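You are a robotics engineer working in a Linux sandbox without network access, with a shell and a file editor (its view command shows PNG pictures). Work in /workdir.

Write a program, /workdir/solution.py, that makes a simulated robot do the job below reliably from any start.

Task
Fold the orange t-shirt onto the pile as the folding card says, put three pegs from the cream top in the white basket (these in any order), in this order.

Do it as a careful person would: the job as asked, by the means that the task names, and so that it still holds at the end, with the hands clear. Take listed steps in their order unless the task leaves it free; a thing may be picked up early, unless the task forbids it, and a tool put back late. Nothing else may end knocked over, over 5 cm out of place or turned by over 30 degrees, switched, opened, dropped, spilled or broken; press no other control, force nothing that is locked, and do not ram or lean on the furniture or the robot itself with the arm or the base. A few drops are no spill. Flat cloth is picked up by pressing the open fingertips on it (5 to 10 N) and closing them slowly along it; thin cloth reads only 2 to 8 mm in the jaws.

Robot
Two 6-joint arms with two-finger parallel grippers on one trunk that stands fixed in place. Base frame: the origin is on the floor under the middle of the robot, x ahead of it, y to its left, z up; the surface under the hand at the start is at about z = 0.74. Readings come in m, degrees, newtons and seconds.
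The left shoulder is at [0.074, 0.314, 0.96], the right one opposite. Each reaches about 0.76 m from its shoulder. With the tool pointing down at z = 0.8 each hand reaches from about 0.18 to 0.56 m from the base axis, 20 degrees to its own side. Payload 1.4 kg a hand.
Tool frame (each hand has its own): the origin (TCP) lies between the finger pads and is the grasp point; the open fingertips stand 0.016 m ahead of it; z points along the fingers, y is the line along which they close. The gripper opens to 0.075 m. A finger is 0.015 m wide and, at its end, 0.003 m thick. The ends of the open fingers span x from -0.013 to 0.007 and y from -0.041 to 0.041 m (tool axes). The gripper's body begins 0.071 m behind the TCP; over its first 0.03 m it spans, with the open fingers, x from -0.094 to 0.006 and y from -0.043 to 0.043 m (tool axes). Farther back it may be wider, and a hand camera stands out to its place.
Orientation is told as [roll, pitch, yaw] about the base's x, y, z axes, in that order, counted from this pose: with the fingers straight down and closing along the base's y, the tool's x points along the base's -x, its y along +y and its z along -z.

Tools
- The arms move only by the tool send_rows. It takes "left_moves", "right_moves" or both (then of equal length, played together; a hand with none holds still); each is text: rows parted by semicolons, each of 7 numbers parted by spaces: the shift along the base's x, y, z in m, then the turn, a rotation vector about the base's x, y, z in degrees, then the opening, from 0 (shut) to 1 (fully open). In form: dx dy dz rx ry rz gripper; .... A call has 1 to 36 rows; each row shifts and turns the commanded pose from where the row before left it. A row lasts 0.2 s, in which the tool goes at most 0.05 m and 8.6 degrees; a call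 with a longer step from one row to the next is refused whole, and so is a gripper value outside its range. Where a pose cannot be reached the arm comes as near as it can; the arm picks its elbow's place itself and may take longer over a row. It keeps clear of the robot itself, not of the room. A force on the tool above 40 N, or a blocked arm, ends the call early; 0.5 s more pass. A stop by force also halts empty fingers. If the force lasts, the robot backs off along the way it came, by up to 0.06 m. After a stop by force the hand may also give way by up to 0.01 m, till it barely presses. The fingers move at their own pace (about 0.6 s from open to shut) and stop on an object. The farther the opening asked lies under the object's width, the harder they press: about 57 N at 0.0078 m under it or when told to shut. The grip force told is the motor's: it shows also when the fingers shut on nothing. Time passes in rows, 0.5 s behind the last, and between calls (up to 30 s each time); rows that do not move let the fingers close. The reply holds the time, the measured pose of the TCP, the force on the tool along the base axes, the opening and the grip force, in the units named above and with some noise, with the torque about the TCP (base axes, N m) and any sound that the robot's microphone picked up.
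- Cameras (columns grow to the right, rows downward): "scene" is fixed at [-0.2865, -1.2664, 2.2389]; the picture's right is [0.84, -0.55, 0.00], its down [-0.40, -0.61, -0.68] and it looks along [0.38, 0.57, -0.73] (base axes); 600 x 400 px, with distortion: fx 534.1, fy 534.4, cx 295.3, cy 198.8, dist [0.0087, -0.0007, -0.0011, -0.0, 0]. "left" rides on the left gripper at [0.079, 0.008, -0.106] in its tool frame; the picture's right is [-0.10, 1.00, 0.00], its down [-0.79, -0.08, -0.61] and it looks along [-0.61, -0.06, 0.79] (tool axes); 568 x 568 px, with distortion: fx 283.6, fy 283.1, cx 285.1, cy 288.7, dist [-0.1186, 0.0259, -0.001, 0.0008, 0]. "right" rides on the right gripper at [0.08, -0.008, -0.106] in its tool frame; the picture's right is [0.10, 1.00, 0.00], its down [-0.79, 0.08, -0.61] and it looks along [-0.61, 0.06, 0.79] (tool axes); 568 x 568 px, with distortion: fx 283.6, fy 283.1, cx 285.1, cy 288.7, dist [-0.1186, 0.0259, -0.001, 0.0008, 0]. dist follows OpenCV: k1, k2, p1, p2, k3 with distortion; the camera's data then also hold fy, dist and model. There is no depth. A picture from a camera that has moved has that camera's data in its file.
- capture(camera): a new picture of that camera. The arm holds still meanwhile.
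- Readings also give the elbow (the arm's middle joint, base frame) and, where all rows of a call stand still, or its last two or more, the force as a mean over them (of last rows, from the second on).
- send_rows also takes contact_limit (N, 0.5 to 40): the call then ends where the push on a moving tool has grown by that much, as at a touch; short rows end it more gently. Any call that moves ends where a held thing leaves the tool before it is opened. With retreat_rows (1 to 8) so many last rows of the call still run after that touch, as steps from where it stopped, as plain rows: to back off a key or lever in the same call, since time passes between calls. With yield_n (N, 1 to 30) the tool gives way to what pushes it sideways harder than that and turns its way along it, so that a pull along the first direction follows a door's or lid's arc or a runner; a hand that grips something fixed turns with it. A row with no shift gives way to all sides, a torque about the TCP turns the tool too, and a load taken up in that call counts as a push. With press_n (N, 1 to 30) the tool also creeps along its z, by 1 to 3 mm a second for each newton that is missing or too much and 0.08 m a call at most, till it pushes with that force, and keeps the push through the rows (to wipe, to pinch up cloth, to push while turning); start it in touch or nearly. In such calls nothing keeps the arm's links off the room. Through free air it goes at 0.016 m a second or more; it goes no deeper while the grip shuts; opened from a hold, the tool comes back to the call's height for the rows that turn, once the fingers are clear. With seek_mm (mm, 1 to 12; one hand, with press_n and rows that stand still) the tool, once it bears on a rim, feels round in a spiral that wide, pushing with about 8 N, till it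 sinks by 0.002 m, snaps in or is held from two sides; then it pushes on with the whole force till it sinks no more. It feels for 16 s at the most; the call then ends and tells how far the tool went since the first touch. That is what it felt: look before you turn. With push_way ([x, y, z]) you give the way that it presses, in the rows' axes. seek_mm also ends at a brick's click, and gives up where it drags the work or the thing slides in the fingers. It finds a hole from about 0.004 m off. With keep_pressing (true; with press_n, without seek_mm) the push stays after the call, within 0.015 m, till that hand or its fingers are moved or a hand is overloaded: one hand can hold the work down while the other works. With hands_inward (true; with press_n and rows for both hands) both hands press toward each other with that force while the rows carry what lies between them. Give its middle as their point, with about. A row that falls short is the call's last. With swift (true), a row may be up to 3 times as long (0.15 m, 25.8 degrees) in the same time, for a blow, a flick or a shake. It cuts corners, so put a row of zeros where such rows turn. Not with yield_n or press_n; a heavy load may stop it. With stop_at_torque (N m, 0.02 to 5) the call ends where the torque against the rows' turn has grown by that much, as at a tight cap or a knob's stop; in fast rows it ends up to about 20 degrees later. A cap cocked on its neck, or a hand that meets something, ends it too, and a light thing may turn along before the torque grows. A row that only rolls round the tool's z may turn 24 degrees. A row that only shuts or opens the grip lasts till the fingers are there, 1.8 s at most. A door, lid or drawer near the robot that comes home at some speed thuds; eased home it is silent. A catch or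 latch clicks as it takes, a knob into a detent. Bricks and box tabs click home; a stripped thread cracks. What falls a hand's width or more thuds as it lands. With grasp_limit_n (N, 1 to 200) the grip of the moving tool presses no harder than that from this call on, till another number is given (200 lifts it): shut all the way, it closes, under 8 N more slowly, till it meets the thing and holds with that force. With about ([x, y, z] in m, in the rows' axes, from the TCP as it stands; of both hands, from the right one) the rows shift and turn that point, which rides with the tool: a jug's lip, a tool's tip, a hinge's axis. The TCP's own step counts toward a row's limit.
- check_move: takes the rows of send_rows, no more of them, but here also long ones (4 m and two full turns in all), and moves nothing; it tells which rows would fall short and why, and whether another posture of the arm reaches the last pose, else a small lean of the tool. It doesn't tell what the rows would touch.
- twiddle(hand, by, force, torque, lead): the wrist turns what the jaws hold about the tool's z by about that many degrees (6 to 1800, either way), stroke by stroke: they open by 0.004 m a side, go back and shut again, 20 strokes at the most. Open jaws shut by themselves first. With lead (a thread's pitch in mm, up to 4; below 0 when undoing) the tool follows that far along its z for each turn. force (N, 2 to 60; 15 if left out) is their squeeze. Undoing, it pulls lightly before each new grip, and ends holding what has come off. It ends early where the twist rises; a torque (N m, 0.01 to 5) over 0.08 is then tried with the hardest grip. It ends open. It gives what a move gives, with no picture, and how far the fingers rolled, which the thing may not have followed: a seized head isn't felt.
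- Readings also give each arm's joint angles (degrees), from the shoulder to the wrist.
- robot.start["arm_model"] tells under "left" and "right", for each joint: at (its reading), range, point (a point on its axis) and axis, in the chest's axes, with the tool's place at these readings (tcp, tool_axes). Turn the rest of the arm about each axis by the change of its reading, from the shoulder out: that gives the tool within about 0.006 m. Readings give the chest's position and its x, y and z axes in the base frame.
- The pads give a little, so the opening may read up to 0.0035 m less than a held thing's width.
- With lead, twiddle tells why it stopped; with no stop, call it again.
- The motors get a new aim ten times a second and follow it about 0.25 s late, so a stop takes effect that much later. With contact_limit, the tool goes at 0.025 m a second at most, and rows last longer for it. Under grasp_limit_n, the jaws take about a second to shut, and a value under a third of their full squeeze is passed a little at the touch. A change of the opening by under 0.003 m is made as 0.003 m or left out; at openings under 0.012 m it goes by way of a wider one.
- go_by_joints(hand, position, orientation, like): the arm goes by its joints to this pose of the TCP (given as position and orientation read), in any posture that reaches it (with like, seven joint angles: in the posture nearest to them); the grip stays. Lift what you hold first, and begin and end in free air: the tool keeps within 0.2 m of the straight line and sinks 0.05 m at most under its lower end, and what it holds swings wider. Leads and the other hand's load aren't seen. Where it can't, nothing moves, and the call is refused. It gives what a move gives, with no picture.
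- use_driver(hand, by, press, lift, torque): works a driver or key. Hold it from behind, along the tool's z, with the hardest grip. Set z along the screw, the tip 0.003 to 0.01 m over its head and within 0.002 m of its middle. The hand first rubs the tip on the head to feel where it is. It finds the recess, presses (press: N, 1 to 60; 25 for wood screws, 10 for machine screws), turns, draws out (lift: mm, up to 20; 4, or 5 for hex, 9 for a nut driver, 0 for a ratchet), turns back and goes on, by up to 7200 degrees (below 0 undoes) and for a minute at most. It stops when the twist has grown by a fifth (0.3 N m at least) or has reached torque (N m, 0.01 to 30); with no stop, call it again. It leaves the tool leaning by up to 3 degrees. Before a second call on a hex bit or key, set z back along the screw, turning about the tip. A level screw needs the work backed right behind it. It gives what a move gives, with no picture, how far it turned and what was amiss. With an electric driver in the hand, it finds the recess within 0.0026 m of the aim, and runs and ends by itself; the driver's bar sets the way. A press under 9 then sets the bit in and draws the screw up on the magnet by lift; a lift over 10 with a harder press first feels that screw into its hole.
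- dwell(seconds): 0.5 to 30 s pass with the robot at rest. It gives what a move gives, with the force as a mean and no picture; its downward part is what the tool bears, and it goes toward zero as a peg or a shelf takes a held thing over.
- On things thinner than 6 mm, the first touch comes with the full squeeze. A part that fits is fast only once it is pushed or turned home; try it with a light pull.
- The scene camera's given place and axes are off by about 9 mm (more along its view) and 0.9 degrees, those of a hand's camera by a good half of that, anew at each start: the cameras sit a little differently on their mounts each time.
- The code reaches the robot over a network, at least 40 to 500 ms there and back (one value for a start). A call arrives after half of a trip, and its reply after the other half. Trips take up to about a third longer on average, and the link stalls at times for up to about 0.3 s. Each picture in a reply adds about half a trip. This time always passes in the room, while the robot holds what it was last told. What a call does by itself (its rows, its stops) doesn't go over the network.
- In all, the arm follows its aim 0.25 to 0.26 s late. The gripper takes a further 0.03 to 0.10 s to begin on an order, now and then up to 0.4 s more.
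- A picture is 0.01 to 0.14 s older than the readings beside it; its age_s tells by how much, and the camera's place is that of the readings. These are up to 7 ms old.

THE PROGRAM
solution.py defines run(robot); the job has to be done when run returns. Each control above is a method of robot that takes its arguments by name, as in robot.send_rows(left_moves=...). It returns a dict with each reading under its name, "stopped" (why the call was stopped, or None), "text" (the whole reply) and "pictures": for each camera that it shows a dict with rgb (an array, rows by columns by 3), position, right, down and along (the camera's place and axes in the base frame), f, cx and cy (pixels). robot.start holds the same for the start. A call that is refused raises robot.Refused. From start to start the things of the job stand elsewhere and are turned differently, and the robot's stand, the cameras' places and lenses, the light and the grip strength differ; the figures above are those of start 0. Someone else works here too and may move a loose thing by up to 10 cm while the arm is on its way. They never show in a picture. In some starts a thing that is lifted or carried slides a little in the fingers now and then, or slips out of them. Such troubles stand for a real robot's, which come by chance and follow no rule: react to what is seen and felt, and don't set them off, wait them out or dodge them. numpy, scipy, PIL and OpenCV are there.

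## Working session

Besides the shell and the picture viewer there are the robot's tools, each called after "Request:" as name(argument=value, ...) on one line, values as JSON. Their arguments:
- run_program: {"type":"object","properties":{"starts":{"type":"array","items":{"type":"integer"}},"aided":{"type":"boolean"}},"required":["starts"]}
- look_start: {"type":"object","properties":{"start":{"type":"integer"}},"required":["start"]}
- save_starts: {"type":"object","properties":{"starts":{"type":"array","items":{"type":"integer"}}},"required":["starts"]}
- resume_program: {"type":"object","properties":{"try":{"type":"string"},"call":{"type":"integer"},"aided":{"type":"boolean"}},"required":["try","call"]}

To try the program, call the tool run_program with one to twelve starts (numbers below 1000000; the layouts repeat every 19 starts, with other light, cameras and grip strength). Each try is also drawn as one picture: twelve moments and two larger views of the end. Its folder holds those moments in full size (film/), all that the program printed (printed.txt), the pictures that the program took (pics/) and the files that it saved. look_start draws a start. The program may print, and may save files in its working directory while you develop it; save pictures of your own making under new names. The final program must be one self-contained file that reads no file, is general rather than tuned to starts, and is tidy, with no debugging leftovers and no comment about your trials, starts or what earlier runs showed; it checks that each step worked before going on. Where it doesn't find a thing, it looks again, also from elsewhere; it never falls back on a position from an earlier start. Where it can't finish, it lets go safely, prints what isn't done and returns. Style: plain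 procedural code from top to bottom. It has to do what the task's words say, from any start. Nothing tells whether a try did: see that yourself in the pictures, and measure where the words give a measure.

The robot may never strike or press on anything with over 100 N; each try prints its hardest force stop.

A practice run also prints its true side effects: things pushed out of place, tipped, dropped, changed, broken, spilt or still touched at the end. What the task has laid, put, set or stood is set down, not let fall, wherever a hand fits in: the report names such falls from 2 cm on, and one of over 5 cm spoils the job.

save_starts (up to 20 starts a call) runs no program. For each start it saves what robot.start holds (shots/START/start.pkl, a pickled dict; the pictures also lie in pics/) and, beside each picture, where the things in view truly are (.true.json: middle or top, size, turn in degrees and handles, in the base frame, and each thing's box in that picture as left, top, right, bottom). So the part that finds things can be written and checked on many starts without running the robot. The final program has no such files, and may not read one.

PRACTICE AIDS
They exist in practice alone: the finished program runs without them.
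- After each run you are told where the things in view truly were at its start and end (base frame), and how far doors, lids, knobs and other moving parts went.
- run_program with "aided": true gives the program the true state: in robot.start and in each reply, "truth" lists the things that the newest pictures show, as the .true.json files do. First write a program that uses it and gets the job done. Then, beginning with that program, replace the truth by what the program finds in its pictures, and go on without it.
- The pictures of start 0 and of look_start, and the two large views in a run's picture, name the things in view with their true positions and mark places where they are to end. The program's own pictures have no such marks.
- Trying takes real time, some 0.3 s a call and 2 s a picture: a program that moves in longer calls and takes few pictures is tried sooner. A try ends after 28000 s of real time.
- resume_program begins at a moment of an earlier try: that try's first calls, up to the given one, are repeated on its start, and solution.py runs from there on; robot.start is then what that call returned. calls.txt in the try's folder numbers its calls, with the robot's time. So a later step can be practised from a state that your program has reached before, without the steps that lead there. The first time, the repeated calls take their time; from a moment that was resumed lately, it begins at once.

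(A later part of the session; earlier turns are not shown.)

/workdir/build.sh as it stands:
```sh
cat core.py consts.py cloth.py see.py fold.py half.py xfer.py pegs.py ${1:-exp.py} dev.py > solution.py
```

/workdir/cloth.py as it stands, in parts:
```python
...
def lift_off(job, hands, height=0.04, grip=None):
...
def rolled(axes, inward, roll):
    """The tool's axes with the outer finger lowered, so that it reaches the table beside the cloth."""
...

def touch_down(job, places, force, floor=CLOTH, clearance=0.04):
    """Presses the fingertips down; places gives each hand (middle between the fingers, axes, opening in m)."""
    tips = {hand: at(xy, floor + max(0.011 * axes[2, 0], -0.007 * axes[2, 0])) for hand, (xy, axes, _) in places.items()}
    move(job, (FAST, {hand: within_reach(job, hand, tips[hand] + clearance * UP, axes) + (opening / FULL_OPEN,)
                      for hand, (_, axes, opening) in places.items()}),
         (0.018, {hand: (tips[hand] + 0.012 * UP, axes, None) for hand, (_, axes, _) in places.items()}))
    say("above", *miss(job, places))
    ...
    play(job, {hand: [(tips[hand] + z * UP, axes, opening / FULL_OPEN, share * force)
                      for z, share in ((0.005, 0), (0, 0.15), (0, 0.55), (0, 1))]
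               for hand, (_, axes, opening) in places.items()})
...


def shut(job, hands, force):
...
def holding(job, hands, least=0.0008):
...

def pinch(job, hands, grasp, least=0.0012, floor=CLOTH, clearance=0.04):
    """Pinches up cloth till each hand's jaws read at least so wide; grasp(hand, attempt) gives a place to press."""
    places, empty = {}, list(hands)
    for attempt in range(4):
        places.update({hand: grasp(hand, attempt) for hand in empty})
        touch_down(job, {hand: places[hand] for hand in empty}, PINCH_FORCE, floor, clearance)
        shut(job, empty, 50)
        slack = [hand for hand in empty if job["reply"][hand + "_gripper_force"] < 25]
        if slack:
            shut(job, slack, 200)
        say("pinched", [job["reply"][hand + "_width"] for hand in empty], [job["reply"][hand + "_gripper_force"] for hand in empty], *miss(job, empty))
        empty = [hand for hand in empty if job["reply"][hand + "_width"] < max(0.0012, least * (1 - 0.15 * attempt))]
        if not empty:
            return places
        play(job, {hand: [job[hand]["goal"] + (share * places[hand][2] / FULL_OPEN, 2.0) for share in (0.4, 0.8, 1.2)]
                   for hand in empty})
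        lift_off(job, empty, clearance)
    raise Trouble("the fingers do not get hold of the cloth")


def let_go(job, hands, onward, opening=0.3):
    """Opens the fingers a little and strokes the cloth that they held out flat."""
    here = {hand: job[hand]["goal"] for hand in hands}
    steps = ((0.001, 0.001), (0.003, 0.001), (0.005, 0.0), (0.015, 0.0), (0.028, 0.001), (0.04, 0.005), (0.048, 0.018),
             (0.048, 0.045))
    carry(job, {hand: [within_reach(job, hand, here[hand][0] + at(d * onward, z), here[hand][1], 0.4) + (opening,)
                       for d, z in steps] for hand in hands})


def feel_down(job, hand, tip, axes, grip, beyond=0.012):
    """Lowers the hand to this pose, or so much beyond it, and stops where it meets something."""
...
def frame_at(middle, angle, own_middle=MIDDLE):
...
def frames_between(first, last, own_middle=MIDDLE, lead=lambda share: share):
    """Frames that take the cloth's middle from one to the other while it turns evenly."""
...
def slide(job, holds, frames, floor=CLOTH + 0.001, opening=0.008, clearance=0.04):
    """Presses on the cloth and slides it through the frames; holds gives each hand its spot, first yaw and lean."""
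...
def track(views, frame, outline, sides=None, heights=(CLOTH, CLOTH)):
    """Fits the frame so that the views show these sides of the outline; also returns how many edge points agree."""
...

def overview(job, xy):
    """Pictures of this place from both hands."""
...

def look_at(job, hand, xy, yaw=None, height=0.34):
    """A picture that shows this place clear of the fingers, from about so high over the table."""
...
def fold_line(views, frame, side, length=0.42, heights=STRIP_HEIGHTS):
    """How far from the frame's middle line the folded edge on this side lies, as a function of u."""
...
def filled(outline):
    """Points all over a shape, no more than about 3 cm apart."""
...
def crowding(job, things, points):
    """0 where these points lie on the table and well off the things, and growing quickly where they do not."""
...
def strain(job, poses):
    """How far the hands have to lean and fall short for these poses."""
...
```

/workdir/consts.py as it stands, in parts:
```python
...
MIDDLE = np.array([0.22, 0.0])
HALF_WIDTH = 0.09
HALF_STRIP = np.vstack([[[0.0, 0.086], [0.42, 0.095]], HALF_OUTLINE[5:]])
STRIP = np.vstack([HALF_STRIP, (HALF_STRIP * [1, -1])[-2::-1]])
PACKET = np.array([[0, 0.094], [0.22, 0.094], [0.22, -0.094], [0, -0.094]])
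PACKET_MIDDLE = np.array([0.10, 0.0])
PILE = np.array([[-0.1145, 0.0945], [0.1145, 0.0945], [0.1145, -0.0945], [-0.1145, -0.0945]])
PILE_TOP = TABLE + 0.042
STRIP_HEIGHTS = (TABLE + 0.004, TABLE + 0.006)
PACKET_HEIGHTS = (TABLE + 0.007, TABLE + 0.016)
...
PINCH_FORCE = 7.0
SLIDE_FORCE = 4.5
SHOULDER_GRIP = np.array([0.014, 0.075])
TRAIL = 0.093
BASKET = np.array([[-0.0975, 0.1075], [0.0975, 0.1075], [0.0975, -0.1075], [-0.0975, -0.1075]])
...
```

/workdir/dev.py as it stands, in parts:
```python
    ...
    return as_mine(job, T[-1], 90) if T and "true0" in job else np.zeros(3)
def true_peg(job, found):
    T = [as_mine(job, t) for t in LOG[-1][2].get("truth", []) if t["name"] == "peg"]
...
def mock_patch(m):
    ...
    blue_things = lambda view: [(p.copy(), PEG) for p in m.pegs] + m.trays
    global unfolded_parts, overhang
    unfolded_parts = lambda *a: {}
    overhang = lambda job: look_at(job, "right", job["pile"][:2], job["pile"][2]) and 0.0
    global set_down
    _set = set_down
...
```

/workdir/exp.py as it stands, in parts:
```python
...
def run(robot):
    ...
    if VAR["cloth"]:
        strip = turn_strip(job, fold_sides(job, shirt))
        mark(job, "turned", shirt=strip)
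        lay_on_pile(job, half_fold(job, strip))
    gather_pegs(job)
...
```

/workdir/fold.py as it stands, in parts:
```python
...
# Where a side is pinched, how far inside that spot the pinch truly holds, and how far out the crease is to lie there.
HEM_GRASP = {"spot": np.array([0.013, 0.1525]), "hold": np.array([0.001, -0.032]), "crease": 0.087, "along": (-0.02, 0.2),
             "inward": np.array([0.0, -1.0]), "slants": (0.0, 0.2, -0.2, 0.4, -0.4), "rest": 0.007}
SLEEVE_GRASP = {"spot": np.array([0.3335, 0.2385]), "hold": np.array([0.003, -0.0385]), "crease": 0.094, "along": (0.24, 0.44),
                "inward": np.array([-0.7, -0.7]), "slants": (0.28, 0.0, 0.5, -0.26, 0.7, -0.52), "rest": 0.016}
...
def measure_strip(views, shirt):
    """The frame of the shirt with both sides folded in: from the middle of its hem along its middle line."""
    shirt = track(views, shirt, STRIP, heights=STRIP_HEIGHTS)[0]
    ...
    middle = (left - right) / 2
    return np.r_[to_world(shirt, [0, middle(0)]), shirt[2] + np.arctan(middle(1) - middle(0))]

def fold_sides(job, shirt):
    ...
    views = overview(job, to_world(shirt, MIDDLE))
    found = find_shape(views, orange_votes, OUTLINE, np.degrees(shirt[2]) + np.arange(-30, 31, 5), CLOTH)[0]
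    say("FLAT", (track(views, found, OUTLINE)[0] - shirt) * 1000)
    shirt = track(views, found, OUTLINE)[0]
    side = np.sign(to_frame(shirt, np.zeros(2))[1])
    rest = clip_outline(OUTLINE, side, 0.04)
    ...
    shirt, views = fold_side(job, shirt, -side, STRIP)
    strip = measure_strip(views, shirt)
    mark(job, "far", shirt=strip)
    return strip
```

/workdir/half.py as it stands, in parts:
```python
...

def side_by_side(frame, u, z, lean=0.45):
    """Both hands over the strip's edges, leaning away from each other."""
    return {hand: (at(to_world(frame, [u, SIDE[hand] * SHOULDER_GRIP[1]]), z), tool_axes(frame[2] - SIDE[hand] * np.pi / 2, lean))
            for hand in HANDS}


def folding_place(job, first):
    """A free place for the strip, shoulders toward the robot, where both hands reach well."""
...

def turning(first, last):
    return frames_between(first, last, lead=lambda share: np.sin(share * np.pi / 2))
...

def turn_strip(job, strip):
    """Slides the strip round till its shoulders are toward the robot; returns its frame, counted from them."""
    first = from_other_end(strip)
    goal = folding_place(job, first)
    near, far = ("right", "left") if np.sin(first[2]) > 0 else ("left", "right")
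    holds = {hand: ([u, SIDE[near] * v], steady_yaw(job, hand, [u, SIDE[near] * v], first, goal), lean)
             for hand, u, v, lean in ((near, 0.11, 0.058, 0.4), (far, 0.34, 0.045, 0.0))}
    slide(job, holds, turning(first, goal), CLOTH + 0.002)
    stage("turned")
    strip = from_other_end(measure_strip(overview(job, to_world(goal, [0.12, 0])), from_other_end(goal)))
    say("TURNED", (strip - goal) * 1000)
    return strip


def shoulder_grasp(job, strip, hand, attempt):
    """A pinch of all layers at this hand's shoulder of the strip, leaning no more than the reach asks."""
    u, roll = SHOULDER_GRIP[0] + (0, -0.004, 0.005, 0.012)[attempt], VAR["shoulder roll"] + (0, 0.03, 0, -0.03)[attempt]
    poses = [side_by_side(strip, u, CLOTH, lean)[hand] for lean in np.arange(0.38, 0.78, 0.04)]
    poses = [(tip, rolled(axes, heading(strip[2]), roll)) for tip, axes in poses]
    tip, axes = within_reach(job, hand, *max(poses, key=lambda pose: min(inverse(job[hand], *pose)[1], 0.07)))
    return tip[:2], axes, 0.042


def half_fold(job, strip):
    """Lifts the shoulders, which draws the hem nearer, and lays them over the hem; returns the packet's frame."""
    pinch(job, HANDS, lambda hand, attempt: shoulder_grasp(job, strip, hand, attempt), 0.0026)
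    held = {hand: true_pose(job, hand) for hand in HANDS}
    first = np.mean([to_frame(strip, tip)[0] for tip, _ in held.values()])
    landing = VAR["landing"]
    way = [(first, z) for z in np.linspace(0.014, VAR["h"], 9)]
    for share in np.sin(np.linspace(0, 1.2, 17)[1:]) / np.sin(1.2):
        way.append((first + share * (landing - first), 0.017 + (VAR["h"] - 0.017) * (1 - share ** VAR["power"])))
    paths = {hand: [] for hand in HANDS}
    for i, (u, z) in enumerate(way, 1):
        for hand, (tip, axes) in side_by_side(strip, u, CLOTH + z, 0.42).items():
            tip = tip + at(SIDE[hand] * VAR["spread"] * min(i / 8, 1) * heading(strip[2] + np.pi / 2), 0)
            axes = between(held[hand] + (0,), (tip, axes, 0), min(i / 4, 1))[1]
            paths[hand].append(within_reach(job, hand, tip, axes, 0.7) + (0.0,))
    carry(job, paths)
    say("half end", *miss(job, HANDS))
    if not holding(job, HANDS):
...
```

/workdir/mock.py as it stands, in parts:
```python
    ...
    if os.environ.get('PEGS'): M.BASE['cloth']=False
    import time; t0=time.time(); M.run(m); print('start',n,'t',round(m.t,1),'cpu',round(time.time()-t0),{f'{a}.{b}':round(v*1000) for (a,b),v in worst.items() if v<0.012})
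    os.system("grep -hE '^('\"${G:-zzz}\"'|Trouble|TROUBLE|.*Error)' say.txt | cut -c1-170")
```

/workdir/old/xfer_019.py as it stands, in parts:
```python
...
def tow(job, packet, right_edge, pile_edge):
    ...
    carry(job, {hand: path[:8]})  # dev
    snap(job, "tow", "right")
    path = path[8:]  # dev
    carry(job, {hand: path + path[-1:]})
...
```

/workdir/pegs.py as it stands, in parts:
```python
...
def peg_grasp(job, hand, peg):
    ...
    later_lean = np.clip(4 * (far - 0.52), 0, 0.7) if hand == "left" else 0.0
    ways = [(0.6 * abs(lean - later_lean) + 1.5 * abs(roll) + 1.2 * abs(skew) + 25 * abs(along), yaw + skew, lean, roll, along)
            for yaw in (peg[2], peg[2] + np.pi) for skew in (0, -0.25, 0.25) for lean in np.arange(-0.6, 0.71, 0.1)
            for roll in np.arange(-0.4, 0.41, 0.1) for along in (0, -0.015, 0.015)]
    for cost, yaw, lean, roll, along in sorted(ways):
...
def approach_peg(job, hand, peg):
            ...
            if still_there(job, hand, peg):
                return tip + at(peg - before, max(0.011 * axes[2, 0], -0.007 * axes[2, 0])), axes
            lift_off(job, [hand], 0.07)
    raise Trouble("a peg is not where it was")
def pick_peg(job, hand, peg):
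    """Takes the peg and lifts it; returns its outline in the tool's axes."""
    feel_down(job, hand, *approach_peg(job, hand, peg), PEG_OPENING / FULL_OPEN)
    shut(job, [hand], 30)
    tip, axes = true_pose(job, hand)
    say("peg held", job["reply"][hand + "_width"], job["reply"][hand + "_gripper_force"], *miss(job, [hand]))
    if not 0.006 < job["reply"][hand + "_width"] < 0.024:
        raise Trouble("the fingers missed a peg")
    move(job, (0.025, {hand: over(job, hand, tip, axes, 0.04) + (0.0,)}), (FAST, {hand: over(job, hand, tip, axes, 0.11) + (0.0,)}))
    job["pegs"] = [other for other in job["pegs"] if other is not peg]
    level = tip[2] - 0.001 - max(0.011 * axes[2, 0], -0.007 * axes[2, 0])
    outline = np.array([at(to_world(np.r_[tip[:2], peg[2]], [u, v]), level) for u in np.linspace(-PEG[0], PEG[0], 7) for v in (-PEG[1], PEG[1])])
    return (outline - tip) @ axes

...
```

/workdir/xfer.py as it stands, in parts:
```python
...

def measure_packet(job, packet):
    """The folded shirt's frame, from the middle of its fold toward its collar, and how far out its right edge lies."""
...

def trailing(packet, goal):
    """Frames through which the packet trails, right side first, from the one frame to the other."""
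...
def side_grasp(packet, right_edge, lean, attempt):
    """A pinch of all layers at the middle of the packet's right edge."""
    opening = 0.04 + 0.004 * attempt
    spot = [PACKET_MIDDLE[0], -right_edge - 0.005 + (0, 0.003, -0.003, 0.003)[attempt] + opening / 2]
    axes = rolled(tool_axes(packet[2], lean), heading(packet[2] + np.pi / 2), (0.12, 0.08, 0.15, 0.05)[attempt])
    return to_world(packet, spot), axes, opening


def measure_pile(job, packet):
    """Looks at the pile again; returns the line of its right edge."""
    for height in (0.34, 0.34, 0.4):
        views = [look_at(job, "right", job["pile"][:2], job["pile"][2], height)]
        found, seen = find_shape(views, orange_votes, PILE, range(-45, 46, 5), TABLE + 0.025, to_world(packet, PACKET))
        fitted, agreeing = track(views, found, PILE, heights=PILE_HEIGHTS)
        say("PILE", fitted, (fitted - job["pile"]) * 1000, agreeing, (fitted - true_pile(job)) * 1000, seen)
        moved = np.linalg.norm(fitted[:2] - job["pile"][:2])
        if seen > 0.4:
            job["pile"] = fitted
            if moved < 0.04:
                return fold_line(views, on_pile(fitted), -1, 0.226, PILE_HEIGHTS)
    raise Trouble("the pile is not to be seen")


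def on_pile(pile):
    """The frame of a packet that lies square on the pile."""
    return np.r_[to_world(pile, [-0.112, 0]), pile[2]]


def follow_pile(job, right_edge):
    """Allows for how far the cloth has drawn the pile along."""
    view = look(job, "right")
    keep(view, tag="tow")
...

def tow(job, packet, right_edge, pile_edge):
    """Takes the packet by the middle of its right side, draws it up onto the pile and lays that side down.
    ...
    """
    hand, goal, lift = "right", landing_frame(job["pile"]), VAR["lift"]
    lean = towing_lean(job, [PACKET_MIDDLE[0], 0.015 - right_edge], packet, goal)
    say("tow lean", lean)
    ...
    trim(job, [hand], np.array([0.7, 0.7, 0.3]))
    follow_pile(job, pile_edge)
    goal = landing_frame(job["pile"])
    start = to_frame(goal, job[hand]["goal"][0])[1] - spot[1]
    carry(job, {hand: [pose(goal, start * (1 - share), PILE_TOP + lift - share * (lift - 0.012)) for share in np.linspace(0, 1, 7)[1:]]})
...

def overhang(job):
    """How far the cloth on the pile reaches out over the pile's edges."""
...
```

```bash
cd /workdir
python3 - <<'E'
def sub(path, old, new, count=1):
    s=open(path).read(); assert s.count(old)>=1, (path, old[:60]); open(path,'w').write(s.replace(old,new,count))
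sub('consts.py','SHOULDER_GRIP = np.array([0.014, 0.075])','SHOULDER_GRIP = np.array([0.018, 0.068])')
sub('consts.py','TRAIL = 0.093','TRAIL = 0.04')
sub('consts.py','[[0.0, 0.086], [0.42, 0.095]]','[[0.0, 0.085], [0.42, 0.096]]')
sub('fold.py','"crease": 0.087','"crease": 0.085'); sub('fold.py','"crease": 0.094','"crease": 0.098')
sub('fold.py','''    """The frame of the shirt with both sides folded in: from the middle of its hem along its middle line."""''',
'''    """The frame of the shirt with both sides folded in, from the middle of its hem along its middle line, and its
    width at the shoulders."""''')
sub('fold.py','''shirt[2] + np.arctan(middle(1) - middle(0))]''','''shirt[2] + np.arctan(middle(1) - middle(0))], (left + right)(0.41)''')
sub('fold.py','strip = measure_strip(views, shirt)\n','strip = measure_strip(views, shirt)[0]\n')

sub('cloth.py','''(0.018, {hand: (tips[hand] + 0.012 * UP, axes, None)''','''(0.018, {hand: (tips[hand] + 0.018 * UP, axes, None)''')
sub('cloth.py','''((0.005, 0), (0, 0.15)''','''((0.011, 0), (0.005, 0), (0, 0.15)''')
s=open('cloth.py').read(); a=s.index('def pinch('); b=s.index('def let_go')
s=s[:a]+'''def pinch(job, hands, grasp, least=0.0012, floor=CLOTH, clearance=0.04):
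    """Pinches up cloth till each hand's jaws read at least so wide; grasp(hand, attempt) gives a place to press.

    A closing hand slides toward the finger that bears the load, so the other finger is set lower for the next attempt.
    """
    places, tilts, empty = {}, {hand: np.zeros(3) for hand in hands}, list(hands)
    for attempt in range(5):
        for hand in empty:
            xy, axes, opening = grasp(hand, attempt)
            places[hand] = (xy, turn(tilts[hand]) @ axes, opening)
        touch_down(job, {hand: places[hand] for hand in empty}, PINCH_FORCE, floor, clearance)
        before = {hand: true_pose(job, hand)[0] for hand in empty}
        shut(job, empty, 50)
        slack = [hand for hand in empty if job["reply"][hand + "_gripper_force"] < 25]
        if slack:
            shut(job, slack, 200)
        say("pinched", [job["reply"][hand + "_width"] for hand in empty], [job["reply"][hand + "_gripper_force"] for hand in empty], *miss(job, empty))
        empty = [hand for hand in empty if not holding(job, [hand], max(0.0012, least * (1 - 0.12 * attempt)))]
        if not empty:
            return places
        for hand in empty:
            line = places[hand][1][:, 1]
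            tilts[hand] += np.clip(5 * (true_pose(job, hand)[0] - before[hand]) @ line, -0.06, 0.06) * np.cross(line, UP)
        play(job, {hand: [job[hand]["goal"] + (share * places[hand][2] / FULL_OPEN, 2.0) for share in (0.4, 0.8, 1.2)]
                   for hand in empty})
        lift_off(job, empty, clearance)
    raise Trouble("the fingers do not get hold of the cloth")


'''+s[b:]
s=s.replace('''def overview(job, xy):''','''def find_near(job, views, frame, outline, z):
    """The frame, turned by no more than 45 degrees from this one, where the views show this outline off the pile."""
    angles = np.degrees(frame[2]) + np.arange(-45, 46, 5)
    found, seen = find_shape(views, orange_votes, outline, angles, z, to_world(job["pile"], PILE))
    say("near", seen, (found - frame) * 1000)
    if seen < 0.4:
        raise Trouble("the t-shirt does not lie as it should")
    return found


def overview(job, xy):''')
open('cloth.py','w').write(s)
sub('fold.py','''    found = find_shape(views, orange_votes, OUTLINE, np.degrees(shirt[2]) + np.arange(-30, 31, 5), CLOTH)[0]
    say("FLAT", (track(views, found, OUTLINE)[0] - shirt) * 1000)
    shirt = track(views, found, OUTLINE)[0]
''','''    shirt = track(views, find_near(job, views, shirt, OUTLINE, CLOTH), OUTLINE)[0]
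''')

s=open('half.py').read()
s=s.replace('''def side_by_side(frame, u, z, lean=0.45):
    """Both hands over the strip's edges, leaning away from each other."""
    return {hand: (at(to_world(frame, [u, SIDE[hand] * SHOULDER_GRIP[1]]), z), tool_axes(frame[2] - SIDE[hand] * np.pi / 2, lean))
''','''def side_by_side(frame, u, z, lean=0.45, v=SHOULDER_GRIP[1]):
    """Both hands over the strip's edges, leaning away from each other."""
    return {hand: (at(to_world(frame, [u, SIDE[hand] * v]), z), tool_axes(frame[2] - SIDE[hand] * np.pi / 2, lean))
''')
a=s.index('def folding_place'); b=s.index('def turning')
s=s[:a]+'''def turning_hands(first):
    """The hand nearer to the strip's shoulders and the one nearer to its hem."""
    return ("right", "left") if np.sin(first[2]) > 0 else ("left", "right")


def hem_hold(job, first, goal):
    """The spot, as near to the hem as the reach allows, by which to turn the strip, and how far off it comes to lie."""
    near, far = turning_hands(first)
    for spot in np.linspace([0.34, 0.045], [0.26, 0.01], 5) * [1, SIDE[near]]:
        distance = np.linalg.norm(to_world(goal, spot) - job[far]["base"])
        if distance < 0.63:
            break
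    return spot, distance


def folding_place(job, first):
    """A free place for the strip, shoulders toward the robot, where both hands reach well."""
    home, best = to_world(first, MIDDLE), (np.inf, None)
    points = filled(STRIP)
    for angle in np.arange(-0.15, 0.46, 0.15) * -np.sign(home[1]):
        for y in home[1] + np.arange(-0.04, 0.161, 0.02) * -np.sign(home[1]):
            frame = frame_at([0.0, y], angle)
            frame[0] += max(job["edge"] + 0.015 - to_world(frame, STRIP)[:, 0].min(),
                            0.25 - min(tip[0] for tip, _ in side_by_side(frame, SHOULDER_GRIP[0], CLOTH).values()))
            spot, distance = hem_hold(job, first, frame)
            cost = (0.3 * abs(angle) + 0.6 * abs(y - home[1]) + 2 * (0.34 - spot[0]) + 20 * max(distance - 0.63, 0.0)
                    + max(crowding(job, things_on_table(job), to_world(step, points)) for step in turning(first, frame)[3::3] + [frame]))
            if cost < best[0]:
                cost += max(strain(job, side_by_side(frame, SHOULDER_GRIP[0], CLOTH)), strain(job, side_by_side(frame, 0.33, CLOTH + 0.03)))
                best = min(best, (cost, frame), key=lambda pair: pair[0])
    if best[1] is None:
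        raise Trouble("there is no place within reach to fold the t-shirt")
    say("folding place", best[0], best[1], to_world(best[1], MIDDLE) - home, hem_hold(job, first, best[1]))
    return best[1]


'''+s[b:]
a=s.index('def turn_strip')
s=s[:a]+'''def turn_strip(job, strip):
    """Slides the strip round till its shoulders are toward the robot; returns its frame, counted from them, and their width."""
    strip = from_other_end(strip)
    goal = folding_place(job, strip)
    near, far = turning_hands(strip)
    spots = ((near, [0.11, SIDE[near] * 0.058], 0.4), (far, hem_hold(job, strip, goal)[0], 0.0))
    stage("turned")
    for _ in range(3):
        slide(job, {hand: (spot, steady_yaw(job, hand, spot, strip, goal), lean) for hand, spot, lean in spots},
              turning(strip, goal), CLOTH + 0.002)
        views = overview(job, to_world(goal, [0.12, 0]))
        strip, width = measure_strip(views, find_near(job, views, from_other_end(goal), STRIP, STRIP_HEIGHTS[1]))
        strip = from_other_end(strip)
        say("TURNED", (strip - goal) * 1000)
        if np.linalg.norm(strip[:2] - goal[:2]) < 0.045 and abs(wrap(strip[2] - goal[2])) < 0.2:
            return strip, width
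    raise Trouble("the t-shirt does not turn round")


def shoulder_grasp(job, strip, v, hand, attempt):
    """A pinch of all layers at this hand's shoulder of the strip, leaning no more than the reach asks."""
    poses = [side_by_side(strip, SHOULDER_GRIP[0] + 0.002 * attempt, CLOTH, lean, v)[hand] for lean in np.arange(0.42, 0.78, 0.04)]
    poses = [(tip, rolled(axes, heading(strip[2]), VAR["shoulder roll"])) for tip, axes in poses]
    tip, axes = within_reach(job, hand, *max(poses, key=lambda pose: min(inverse(job[hand], *pose)[1], 0.07)))
    return tip[:2], axes, 0.044


def half_fold(job, strip, width):
    """Lifts the shoulders, which draws the hem nearer, and lays them over the hem; returns the packet's frame."""
    v = np.clip(width / 2 - 0.025, 0.064, 0.074)
    pinch(job, HANDS, lambda hand, attempt: shoulder_grasp(job, strip, v, hand, attempt), 0.0024)
    held = {hand: true_pose(job, hand) for hand in HANDS}
    first = np.mean([to_frame(strip, tip)[0] for tip, _ in held.values()])
    landing = VAR["landing"]
    way = [(first, z) for z in np.linspace(0.014, VAR["h"], 9)]
    for share in np.sin(np.linspace(0, 1.2, 17)[1:]) / np.sin(1.2):
        way.append((first + share * (landing - first), 0.017 + (VAR["h"] - 0.017) * (1 - share ** VAR["power"])))
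    paths = {hand: [] for hand in HANDS}
    for i, (u, z) in enumerate(way, 1):
        for hand, (tip, axes) in side_by_side(strip, u, CLOTH + z, 0.44, v + VAR["spread"] * min(i / 8, 1)).items():
            axes = between(held[hand] + (0,), (tip, axes, 0), min(i / 4, 1))[1]
            paths[hand].append(within_reach(job, hand, tip, axes, 0.7) + (0.0,))
    if not (carry(job, paths) and holding(job, HANDS)):
        raise Trouble("the shoulders could not be laid over the hem")
    say("half end", *miss(job, HANDS))
    let_go(job, HANDS, heading(strip[2]))
    return np.r_[to_world(strip, [landing - 0.185, 0]), strip[2]]
'''
open('half.py','w').write(s)

s=open('xfer.py').read()
a=s.index('def measure_packet'); b=s.index('def trailing')
s=s[:a]+'''def print_patches(view, packet, z):
    """The coloured patches of the print on a folded shirt, each as u and v in its frame and the number of its colour."""
    points = grid(packet, (0.01, 0.16), (-0.13, 0.13), 0.0015)
    r, g, b = np.moveaxis(sample(view, smooth(view), points, z), -1, 0)
    kinds = (b > 0.55 * r) * (1 + (g > 0.8 * r) + (g > 1.2 * r))
    patches = []
    for kind in (1, 2, 3):
        mask = cv2.morphologyEx((kinds == kind).astype(np.uint8), cv2.MORPH_OPEN, np.ones((3, 3), np.uint8))
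        _, labels, stats, _ = cv2.connectedComponentsWithStats(mask)
        patches += [np.r_[to_frame(packet, points[labels == label]).mean(0), kind]
                    for label, (left, top, width, height, area) in enumerate(stats[1:], 1)
                    if 35 < area < 300 and min(left, top) > 0 and left + width < mask.shape[1] and top + height < mask.shape[0]]
    return np.array(patches).reshape(-1, 3)


def measure_packet(job, packet):
    """The folded shirt's frame, from the middle of its fold toward its collar, how far out its right edge lies, and its print."""
    views = overview(job, to_world(packet, PACKET_MIDDLE))
    fitted, agreeing = track(views, packet, PACKET, np.array([True, False, True, True]), PACKET_HEIGHTS)
    left, right = (fold_line(views, fitted, side, 0.2, PACKET_HEIGHTS) for side in (1, -1))
    patches = np.vstack([print_patches(view, fitted, TABLE + 0.02) for view in views])
    say("PACKET", fitted, (fitted - packet) * 1000, agreeing, left([0, 0.2]), right([0, 0.2]), len(patches))
    if len(patches) < 4:
        raise Trouble("the t-shirt has not folded with its print on top")
    return fitted, right(PACKET_MIDDLE[0]), patches


'''+s[b:]
s=s.replace('''    opening = 0.04 + 0.004 * attempt
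    spot = [PACKET_MIDDLE[0], -right_edge - 0.005 + (0, 0.003, -0.003, 0.003)[attempt] + opening / 2]
    axes = rolled(tool_axes(packet[2], lean), heading(packet[2] + np.pi / 2), (0.12, 0.08, 0.15, 0.05)[attempt])
''','''    opening = 0.04 + 0.003 * attempt
    spot = [VAR["tow u"] + 0.015 * lean, -right_edge - 0.005 + opening / 2]
    axes = rolled(tool_axes(packet[2], lean), heading(packet[2] + np.pi / 2), 0.12)
''').replace('''"""A pinch of all layers at the middle of the packet's right edge."""''','''"""A pinch of all layers at the packet's right edge, where it trails straight behind the hand."""''')
a=s.index('def measure_pile'); b=s.index('def tow(')
s=s[:a]+'''def measure_pile(job, packet):
    """Looks at the pile again. Its edges show the lowest shirt, its print the top one, and its turn is taken between them."""
    for height in (0.34, 0.34, 0.4):
        view = look_at(job, "right", job["pile"][:2], job["pile"][2], height)
        found, seen = find_shape([view], orange_votes, PILE, range(-45, 46, 5), TABLE + 0.025, to_world(packet, PACKET))
        pile, agreeing = track([view], found, PILE, heights=PILE_HEIGHTS)
        patches = print_patches(view, on_pile(pile), PILE_TOP)
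        say("PILE", pile, (pile - job["pile"]) * 1000, agreeing, (pile - true_pile(job)) * 1000, seen, len(patches), len(patches) > 3 and np.polyfit(patches[:, 1], patches[:, 0], 1))
        if len(patches) > 3:
            pile[2] -= 0.6 * np.clip(np.polyfit(patches[:, 1], patches[:, 0], 1)[0], -0.1, 0.1)
        if seen > 0.4:
            moved, job["pile"] = np.linalg.norm(pile[:2] - job["pile"][:2]), pile
            if moved < 0.04:
                return
    raise Trouble("the pile is not to be seen")


def on_pile(pile):
    """The frame of a packet that lies square on the pile."""
    return np.r_[to_world(pile, [-0.112, 0]), pile[2]]


'''+s[b:]
s=s.replace('def tow(job, packet, right_edge, pile_edge):','def tow(job, packet, right_edge):')
s=s.replace('''    hand, goal, lift = "right", landing_frame(job["pile"]), VAR["lift"]
''','''    hand, lift = "right", VAR["lift"]
    goal = np.r_[to_world(on_pile(job["pile"]), [0, -SPRING_BACK]), job["pile"][2]]
''').replace('''    follow_pile(job, pile_edge)
    goal = landing_frame(job["pile"])
''','''    snap(job, "tow", "right")
''')
a=s.index('def overhang')
s=s[:a]+'''def packet_on_pile(job, patches):
    """Where the packet lies on the pile, judged by the patches of its print."""
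    goal = on_pile(job["pile"])
    for height in (0.34, 0.4):
        now = print_patches(look_at(job, "right", job["pile"][:2], job["pile"][2], height), goal, PILE_TOP + 0.018)
        if len(now) < 3:
            continue
        middle, change = np.r_[patches[:, :2].mean(0), 0], np.zeros(3)
        for near in (0.04, 0.02, 0.01, 0.006):
            placed = to_world(middle + change, patches[:, :2] - middle[:2])
            gaps = np.linalg.norm(placed[:, None] - now[:, :2], axis=-1) + (patches[:, 2:] != now[:, 2])
            weight, lever = 1 / (1 + (gaps.min(1) / near) ** 2), placed - (middle + change)[:2]
            slope = np.vstack([np.c_[weight, 0 * weight, -weight * lever[:, 1]], np.c_[0 * weight, weight, weight * lever[:, 0]]])
            change += np.linalg.lstsq(slope, ((now[gaps.argmin(1), :2] - placed).T * weight).ravel(), rcond=None)[0]
        say("print gaps", gaps.min(1) * 1000)
        if np.median(gaps.min(1)) < 0.008:
            return np.r_[to_world(goal, to_world(middle + change, -middle[:2])), goal[2] + change[2]]
    raise Trouble("the t-shirt does not lie on the pile with its print on top")


def square_up(job, patches):
    """Presses on the packet and shifts and turns it till it lies square on the pile; tells whether it does."""
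    goal = on_pile(job["pile"])
    for attempt in range(4):
        packet = packet_on_pile(job, patches)
        off = np.abs(to_frame(goal, to_world(packet, PACKET)) - PACKET).max()
        say("SQUARE", round(off * 1000), (to_frame(goal, to_world(packet, PACKET_MIDDLE)) - PACKET_MIDDLE) * 1000, (packet[2] - goal[2]) * 1000, "true", true_on_pile(), "pile", (true_pile(job) - job["pile"]) * 1000)
        if off < VAR["off"] + 0.002 * attempt or attempt == 3:
            return off < 0.02
        yaw = steady_yaw(job, "right", PACKET_MIDDLE, packet, goal)
        slide(job, {"right": (PACKET_MIDDLE, yaw, 0.0)}, frames_between(packet, goal, PACKET_MIDDLE), PILE_TOP + VAR["twist z"], 0.072, 0.05)


def lay_on_pile(job, packet):
    """Lines the packet up beside the pile, tows it onto the pile, pats it flat and squares it up."""
    stage("packet")
    packet = measure_packet(job, packet)[0]
    mark(job, "half", shirt=packet)
    packet = line_up(job, packet, on_pile(job["pile"]))
    for _ in range(3):
        stage("staged")
        packet, right_edge, patches = measure_packet(job, packet)
        mark(job, "staged", shirt=packet)
        stage("pile")
        park(job, ["left"])
        measure_pile(job, packet)
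        if tow(job, packet, right_edge):
            break
    else:
        raise Trouble("the folded t-shirt slips out of the fingers")
    stage("done")  # dev
    look_at(job, "right", job["pile"][:2], job["pile"][2])  # dev
    mark(job, "done", pile=job["pile"])
    pat(job, "right", job["pile"], [[0, -0.05], [0, 0], [0, 0.05], [-0.075, 0.045], [-0.075, -0.045], [0.07, -0.045], [0.07, 0.045]],
        PILE_TOP + 0.002)
    stage("patted")
    mark(job, "patted", pile=job["pile"])
    if not square_up(job, patches):
        print("Not done well: the t-shirt does not lie square on the pile.")
'''
open('xfer.py','w').write(s)
sub('consts.py','TRAIL = 0.04\n','TRAIL = 0.04\nSPRING_BACK = 0.012\n')

# pegs
sub('pegs.py','''1.5 * abs(roll) + 1.2 * abs(skew)''','''3 * abs(roll) + 1.2 * abs(skew)''')
sub('pegs.py','''for skew in (0, -0.25, 0.25) for lean''','''for skew in (0, -0.25, 0.25, -0.5, 0.5) for lean''')
sub('pegs.py','''for roll in np.arange(-0.4, 0.41, 0.1)''','''for roll in np.arange(-0.3, 0.31, 0.1)''')
sub('pegs.py','''                return tip + at(peg - before, max(0.011 * axes[2, 0], -0.007 * axes[2, 0])), axes
''','''                return tip + at(peg - before, lowest_corner(axes, PEG_OPENING)), axes
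''')
sub('pegs.py','''    feel_down(job, hand, *approach_peg(job, hand, peg), PEG_OPENING / FULL_OPEN)
    shut(job, [hand], 30)
''','''    feel_down(job, hand, *approach_peg(job, hand, peg), PEG_OPENING / FULL_OPEN)
    tip, axes = job[hand]["goal"]
    if abs(axes[2, 1]) > 0.08:
        play(job, {hand: [(tip - abs(axes[2, 1]) * (PEG_OPENING - opening) * 0.7 * UP, axes, opening / FULL_OPEN)
                          for opening in (0.034, 0.026)]})
    shut(job, [hand], 30)
''')
sub('pegs.py','''    level = tip[2] - 0.001 - max(0.011 * axes[2, 0], -0.007 * axes[2, 0])
    outline = np.array([at(to_world(np.r_[tip[:2], peg[2]], [u, v]), level) for u in np.linspace(-PEG[0], PEG[0], 7) for v in (-PEG[1], PEG[1])])
''','''    frame, level = np.r_[tip[:2], bearing(axes[:, 1]) - np.pi / 2], tip[2] - lowest_corner(axes, 2 * PEG[1])
    outline = np.array([at(to_world(frame, [u, v]), level) for u in np.linspace(-PEG[0], PEG[0], 7) for v in (-PEG[1], PEG[1])])
''')
sub('cloth.py','''def touch_down(job''','''def lowest_corner(axes, opening=0.0):
    """How far the lowest corner of the fingertips lies under their middle."""
    return max(0.011 * axes[2, 0], -0.007 * axes[2, 0]) + abs(axes[2, 1]) * opening / 2


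def touch_down(job''')
sub('cloth.py','''floor + max(0.011 * axes[2, 0], -0.007 * axes[2, 0]))''','''floor + lowest_corner(axes))''')
sub('exp.py','''        strip = turn_strip(job, fold_sides(job, shirt))
        mark(job, "turned", shirt=strip)
        lay_on_pile(job, half_fold(job, strip))''','''        strip, width = turn_strip(job, fold_sides(job, shirt))
        mark(job, "turned", shirt=strip)
        lay_on_pile(job, half_fold(job, strip, width))''')
s=open('exp.py').read(); a=s.index('BASE'); b=s.index('def run')
s=s[:a]+'''BASE = {"shoulder roll": 0.06, "h": 0.22, "landing": 0.288, "power": 3.0, "spread": 0.004, "lift": 0.10, "tow u": 0.11, "off": 0.005, "twist z": 0.006, "cloth": True}
VARIANTS = {}


'''+s[b:]
open('exp.py','w').write(s)
sub('dev.py','''    global unfolded_parts, overhang
    unfolded_parts = lambda *a: {}
    overhang = lambda job: look_at(job, "right", job["pile"][:2], job["pile"][2]) and 0.0
''','''    global unfolded_parts, print_patches, find_near, within_reach, true_on_pile
    unfolded_parts = lambda *a: {}
    true_on_pile = lambda: 0
    print_patches = lambda view, f, z: np.c_[np.full(6, 0.07 + 0.01 * (z > 0.79)), np.linspace(-0.06, 0.06, 6), [1, 2, 3, 1, 2, 3]]
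    find_near = lambda job, views, frame, *a: frame
    _within = within_reach
    def within_reach(job, hand, tip, axes, *a):
        out = _within(job, hand, tip, axes, *a); caller = sys._getframe(1).f_code.co_name; gap = np.linalg.norm(out[0] - tip)
        if gap > 0.005 and caller in ("place", "pose", "fold_over", "half_fold", "shoulder_grasp", "pat"):
            m.short[STAGE[0], caller, hand] = max(round(gap * 1000), m.short.get((STAGE[0], caller, hand), 0))
        return out
    m.short = {}
''')
sub('dev.py','def true_peg(','''def true_on_pile():
    A = [t for t in all_truth() if "centre" in t]; P = [t for t in A if t["name"] == "folded orange t-shirt" and t["centre"][2] > .76]; S = [t for t in A if t["name"] == "orange t-shirt"][-1]
    if not P: return None
    f = np.r_[P[-1]["centre"][:2], np.radians(P[-1]["yaw"] + 90)]; C = 1000 * to_frame(f, np.array(S["corners"])); C = C[np.argsort(np.arctan2(C[:, 1], C[:, 0]))]
    return (1000 * to_frame(f, np.array(S["centre"]))).round().tolist(), round(1000 * bearing(C[1] - C[0] + C[2] - C[3])), round(1000 * (bearing(C[3] - C[0]) - np.pi / 2)), "top", round(1000 * (S["top_z"] - .782))
def true_peg(''')
sub('mock.py',"for (a,b),v in worst.items() if v<0.012})","for (a,b),v in worst.items() if v<0.004},'SHORT',m.short)")
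E
sh build.sh; cat > pp.py <<'E'
import pickle,glob,importlib.util,os,re
from core import *
np.set_printoptions(precision=0,suppress=True,linewidth=200)
spec=importlib.util.spec_from_file_location('sol','solution.py'); M=importlib.util.module_from_spec(spec); spec.loader.exec_module(M)
M.say=lambda *a:print('    ',*[np.round(x) if isinstance(x,np.ndarray) else x for x in a])
for run in sorted(glob.glob('runs/019_*')+glob.glob('runs/020_*')):
    S=pickle.load(open(run+'/shots.pkl','rb'))
    try: f=pickle.load(open(run+'/mark_staged.pkl','rb'))[2]['shirt']; pile=pickle.load(open(run+'/mark_done.pkl','rb'))[2]['pile']
    except FileNotFoundError: continue
    P=np.vstack([M.print_patches(v,f,.76) for t,v in S if t=='staged'])
    pp=M.print_patches([v for t,v in S if t=='pile'][0],M.on_pile(pile),.782)
    M.look_at=lambda *a:[v for t,v in S if t=='patted'][-1]
    print(run[5:],len(P),'pile',len(pp),np.round(-1000*np.polyfit(pp[:,1],pp[:,0],1)[0]),pp[:,:2].mean(0)*1000)
    try:
        k=M.packet_on_pile({'pile':pile},P); g=M.on_pile(pile); print('      ->',(to_frame(g,to_world(k,M.PACKET_MIDDLE))-M.PACKET_MIDDLE)*1000,round((k[2]-g[2])*1000))
    except M.Trouble as e: print(e)
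E
python3 pp.py; (G='folding place' python3 mock.py 0 1 2 3 4 5 6 > /tmp/m1 2>&1 & G='folding place' python3 mock.py 7 8 9 10 11 12 > /tmp/m2 2>&1 & G='folding place' python3 mock.py 13 14 15 16 17 18 > /tmp/m3 2>&1; wait); cat /tmp/m1 /tmp/m2 /tmp/m3 | cut -c1-250
```

```text
019_start27 12 pile 6 54.0 [62.9954 -4.4124]
     print gaps [9. 5. 3. 3. 4. 4. 8. 3. 1. 7. 4. 1.]
      -> [-1.5113  1.9682] -20
019_start33 10 pile 6 42.0 [65.3231 10.6662]
     print gaps [12. 18. 22. 11.  2. 10.  8. 20.  2.  8.]
     print gaps [12. 18. 22. 11.  2. 10.  8. 20.  2.  8.]
the t-shirt does not lie on the pile with its print on top
019_start36 11 pile 6 49.0 [65.7826  1.9947]
     print gaps [14. 17.  2. 13. 17.  3.  8.  1. 14.  5.  6.]
      -> [ 5.9995 25.0269] 22
019_start38 11 pile 6 53.0 [65.8993  1.7686]
     print gaps [ 2.  8.  8.  2.  3. 10.  8. 15. 11. 12.  3.]
     print gaps [ 2.  8.  8.  2.  3. 10.  8. 15. 11. 12.  3.]
the t-shirt does not lie on the pile with its print on top
019_start40 12 pile 6 49.0 [64.3164 27.7995]
     print gaps [ 3. 11.  8.  4.  5.  9.  5.  1.  3.  7.  3.  5.]
      -> [15.0238  1.2234] -9
019_start60 12 pile 6 56.0 [63.1726 -1.9146]
     print gaps [2. 4. 3. 7. 7. 5. 4. 1. 5. 8. 8. 4.]
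      -> [-3.2692  3.011 ] 125
020_start20 10 pile 6 52.0 [65.3441 -1.741 ]
     print gaps [ 3. 11.  1. 15. 12.  1. 21.  1. 13.  5.]
      -> [  2.9224 -14.6562] 224
020_start26 0 pile 6 51.0 [64.2053 -3.9584]
the t-shirt does not lie on the pile with its print on top
020_start29 12 pile 6 13.0 [65.4687 26.6778]
     print gaps [  34.   87. 1020. 1029.   10.    6.   40.   96. 1022. 1032.   27.    3.]
     print gaps [  34.   87. 1020. 1029.   10.    6.   40.   96. 1022. 1032.   27.    3.]
the t-shirt does not lie on the pile with its print on top
020_start31 12 pile 6 41.0 [65.3645 -0.7362]
     print gaps [ 5.  8.  6.  4.  3. 10.  7.  7.  4.  7.  7.  4.]
      -> [  0.0241 -10.473 ] 237
020_start42 12 pile 6 45.0 [64.3979 -3.5415]
     print gaps [3. 5. 6. 1. 5. 4. 3. 8. 9. 2. 5. 3.]
      -> [ -1.6862 -11.1007] 91
folding place 0.14400000000000002 [ 0.232  -0.0385  0.    ] [0.136 0.04 ] (array([0.34 , 0.045]), np.float64(0.5969091886052003))
folding place 0.2729999999999999 [ 0.2424  0.0367 -0.15  ] [0.1439 0.08  ] (array([0.34 , 0.045]), np.float64(0.620566657808537))
folding place 0.32 [ 0.232  -0.1624  0.    ] [0.0888 0.    ] (array([0.34 , 0.045]), np.float64(0.543572185674782))
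folding place 0.09200000000000003 [ 0.232  0.008 -0.   ] [ 0.136 -0.02 ] (array([ 0.34 , -0.045]), np.float64(0.6128883792048726))
folding place 0.3157029652546336 [ 0.2424  0.0539 -0.15  ] [0.1439 0.02  ] (array([0.34 , 0.045]), np.float64(0.6297162441037167))
folding place 0.276 [ 0.232  -0.0542  0.    ] [0.136 0.16 ] (array([ 0.32  , -0.0362]), np.float64(0.6281941896908078))
folding place 0.514 [ 0.2767 -0.0952  0.3   ] [0.1473 0.04  ] (array([ 0.32  , -0.0362]), np.float64(0.6297769282678628))
start 0 t 268.4 cpu 27 {'turned.arms': -40, 'packet.arms': -27, 'staged.arms': -22, 'pegs.table': 2} SHORT {}
start 1 t 285.4 cpu 37 {'turned.arms': -39, 'packet.arms': -30, 'staged.arms': -15, 'pegs.table': 2} SHORT {('near', 'fold_over', 'left'): 6}
start 2 t 293.9 cpu 39 {'turned.arms': -38, 'packet.arms': -29, 'staged.arms': -21, 'pegs.table': -13} SHORT {('near', 'fold_over', 'left'): 6, ('turned', 'half_fold', 'left'): 6, ('done', 'pat', 'right'): 10}
start 3 t 275.8 cpu 24 {'turned.arms': -40, 'packet.arms': -28, 'staged.arms': -23, 'pegs.table': 3} SHORT {('near', 'fold_over', 'right'): 12}
start 4 t 276.7 cpu 30 {'turned.arms': -39, 'packet.arms': -27, 'staged.arms': -22, 'pegs.white ba': 4} SHORT {}
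start 5 t 294.9 cpu 32 {'turned.arms': -40, 'packet.arms': -28, 'staged.arms': -22, 'pegs.table': -12} SHORT {('near', 'fold_over', 'right'): 6}
start 6 t 273.0 cpu 13 {'turned.arms': -37, 'packet.arms': -35, 'staged.arms': -29} SHORT {}
folding place 1.6858882587890176 [ 0.2998 -0.2223  0.3   ] [ 0.1473 -0.    ] (array([ 0.26, -0.01]), np.float64(0.6696668936424063))
folding place 0.09199999999999997 [ 0.232   0.0078 -0.    ] [ 0.136 -0.02 ] (array([ 0.34 , -0.045]), np.float64(0.61304341050035))
folding place 0.401 [ 0.2424 -0.1316  0.15  ] [0.1439 0.16  ] (array([ 0.28  , -0.0188]), np.float64(0.6167253602370643))
folding place 0.7030949100206411 [ 0.2469 -0.0847 -0.15  ] [0.1422 0.    ] (array([0.34 , 0.045]), np.float64(0.5694112817762207))
folding place 0.554 [ 0.277   0.1533 -0.3   ] [0.1473 0.04  ] (array([0.28  , 0.0188]), np.float64(0.625224782576638))
folding place 0.5822467253413148 [ 0.2541  0.0253 -0.15  ] [0.1422 0.04  ] (array([0.34 , 0.045]), np.float64(0.6246449239694444))
start 7 t 278.1 cpu 31 {'turned.arms': -37, 'packet.arms': -24, 'staged.arms': -12} SHORT {('done', 'pat', 'right'): 45}
start 8 t 271.5 cpu 28 {'turned.arms': -40, 'packet.arms': -28, 'staged.arms': -23, 'pegs.folding ': 2} SHORT {('near', 'fold_over', 'right'): 12}
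start 9 t 290.8 cpu 42 {'turned.arms': -39, 'packet.arms': -28, 'staged.arms': -21} SHORT {}
start 10 t 298.9 cpu 33 {'turned.arms': -39, 'packet.arms': -28, 'staged.arms': -23, 'pegs.table': -3} SHORT {('near', 'fold_over', 'left'): 6}
start 11 t 271.0 cpu 23 {'turned.arms': -37, 'packet.arms': -28, 'staged.arms': -14, 'pegs.white ba': -11} SHORT {}
start 12 t 287.3 cpu 32 {'turned.arms': -39, 'packet.arms': -33, 'staged.arms': -24, 'pegs.table': -8} SHORT {}
folding place 0.128 [ 0.232  -0.0107  0.    ] [0.136 0.08 ] (array([0.34 , 0.045]), np.float64(0.6114504140615221))
folding place 0.7417001500260991 [ 0.2831 -0.0761 -0.15  ] [0.0743 0.02  ] (array([0.34 , 0.045]), np.float64(0.6061577847745201))
folding place 0.32399999999999995 [ 0.232  -0.0753  0.    ] [0.136 0.14 ] (array([ 0.3   , -0.0275]), np.float64(0.6207316433790769))
folding place 0.546 [ 0.2771 -0.1237  0.3   ] [0.1473 0.06  ] (array([ 0.3   , -0.0275]), np.float64(0.6263966992124743))
folding place 0.5862467253413148 [ 0.2466  0.0239 -0.15  ] [0.1422 0.08  ] (array([0.34 , 0.045]), np.float64(0.6174604607442084))
folding place 0.152 [0.232  0.0026 0.    ] [0.136 0.12 ] (array([ 0.34 , -0.045]), np.float64(0.6160161572202215))
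start 13 t 278.0 cpu 26 {'turned.arms': -40, 'packet.arms': -33, 'staged.arms': -25} SHORT {}
start 14 t 279.0 cpu 29 {'far.white ba': 3, 'turned.arms': -39, 'packet.arms': -31, 'staged.arms': -20} SHORT {('done', 'pat', 'right'): 45}
start 15 t 275.9 cpu 26 {'turned.arms': -39, 'packet.arms': -27, 'staged.arms': -21} SHORT {}
start 16 t 286.9 cpu 29 {'turned.arms': -37, 'packet.arms': -32, 'staged.arms': -24} SHORT {}
start 17 t 274.6 cpu 25 {'turned.arms': -39, 'packet.arms': -30, 'staged.arms': -17} SHORT {}
start 18 t 275.4 cpu 32 {'turned.arms': -40, 'packet.arms': -29, 'staged.arms': -23, 'pegs.table': 2} SHORT {}
```

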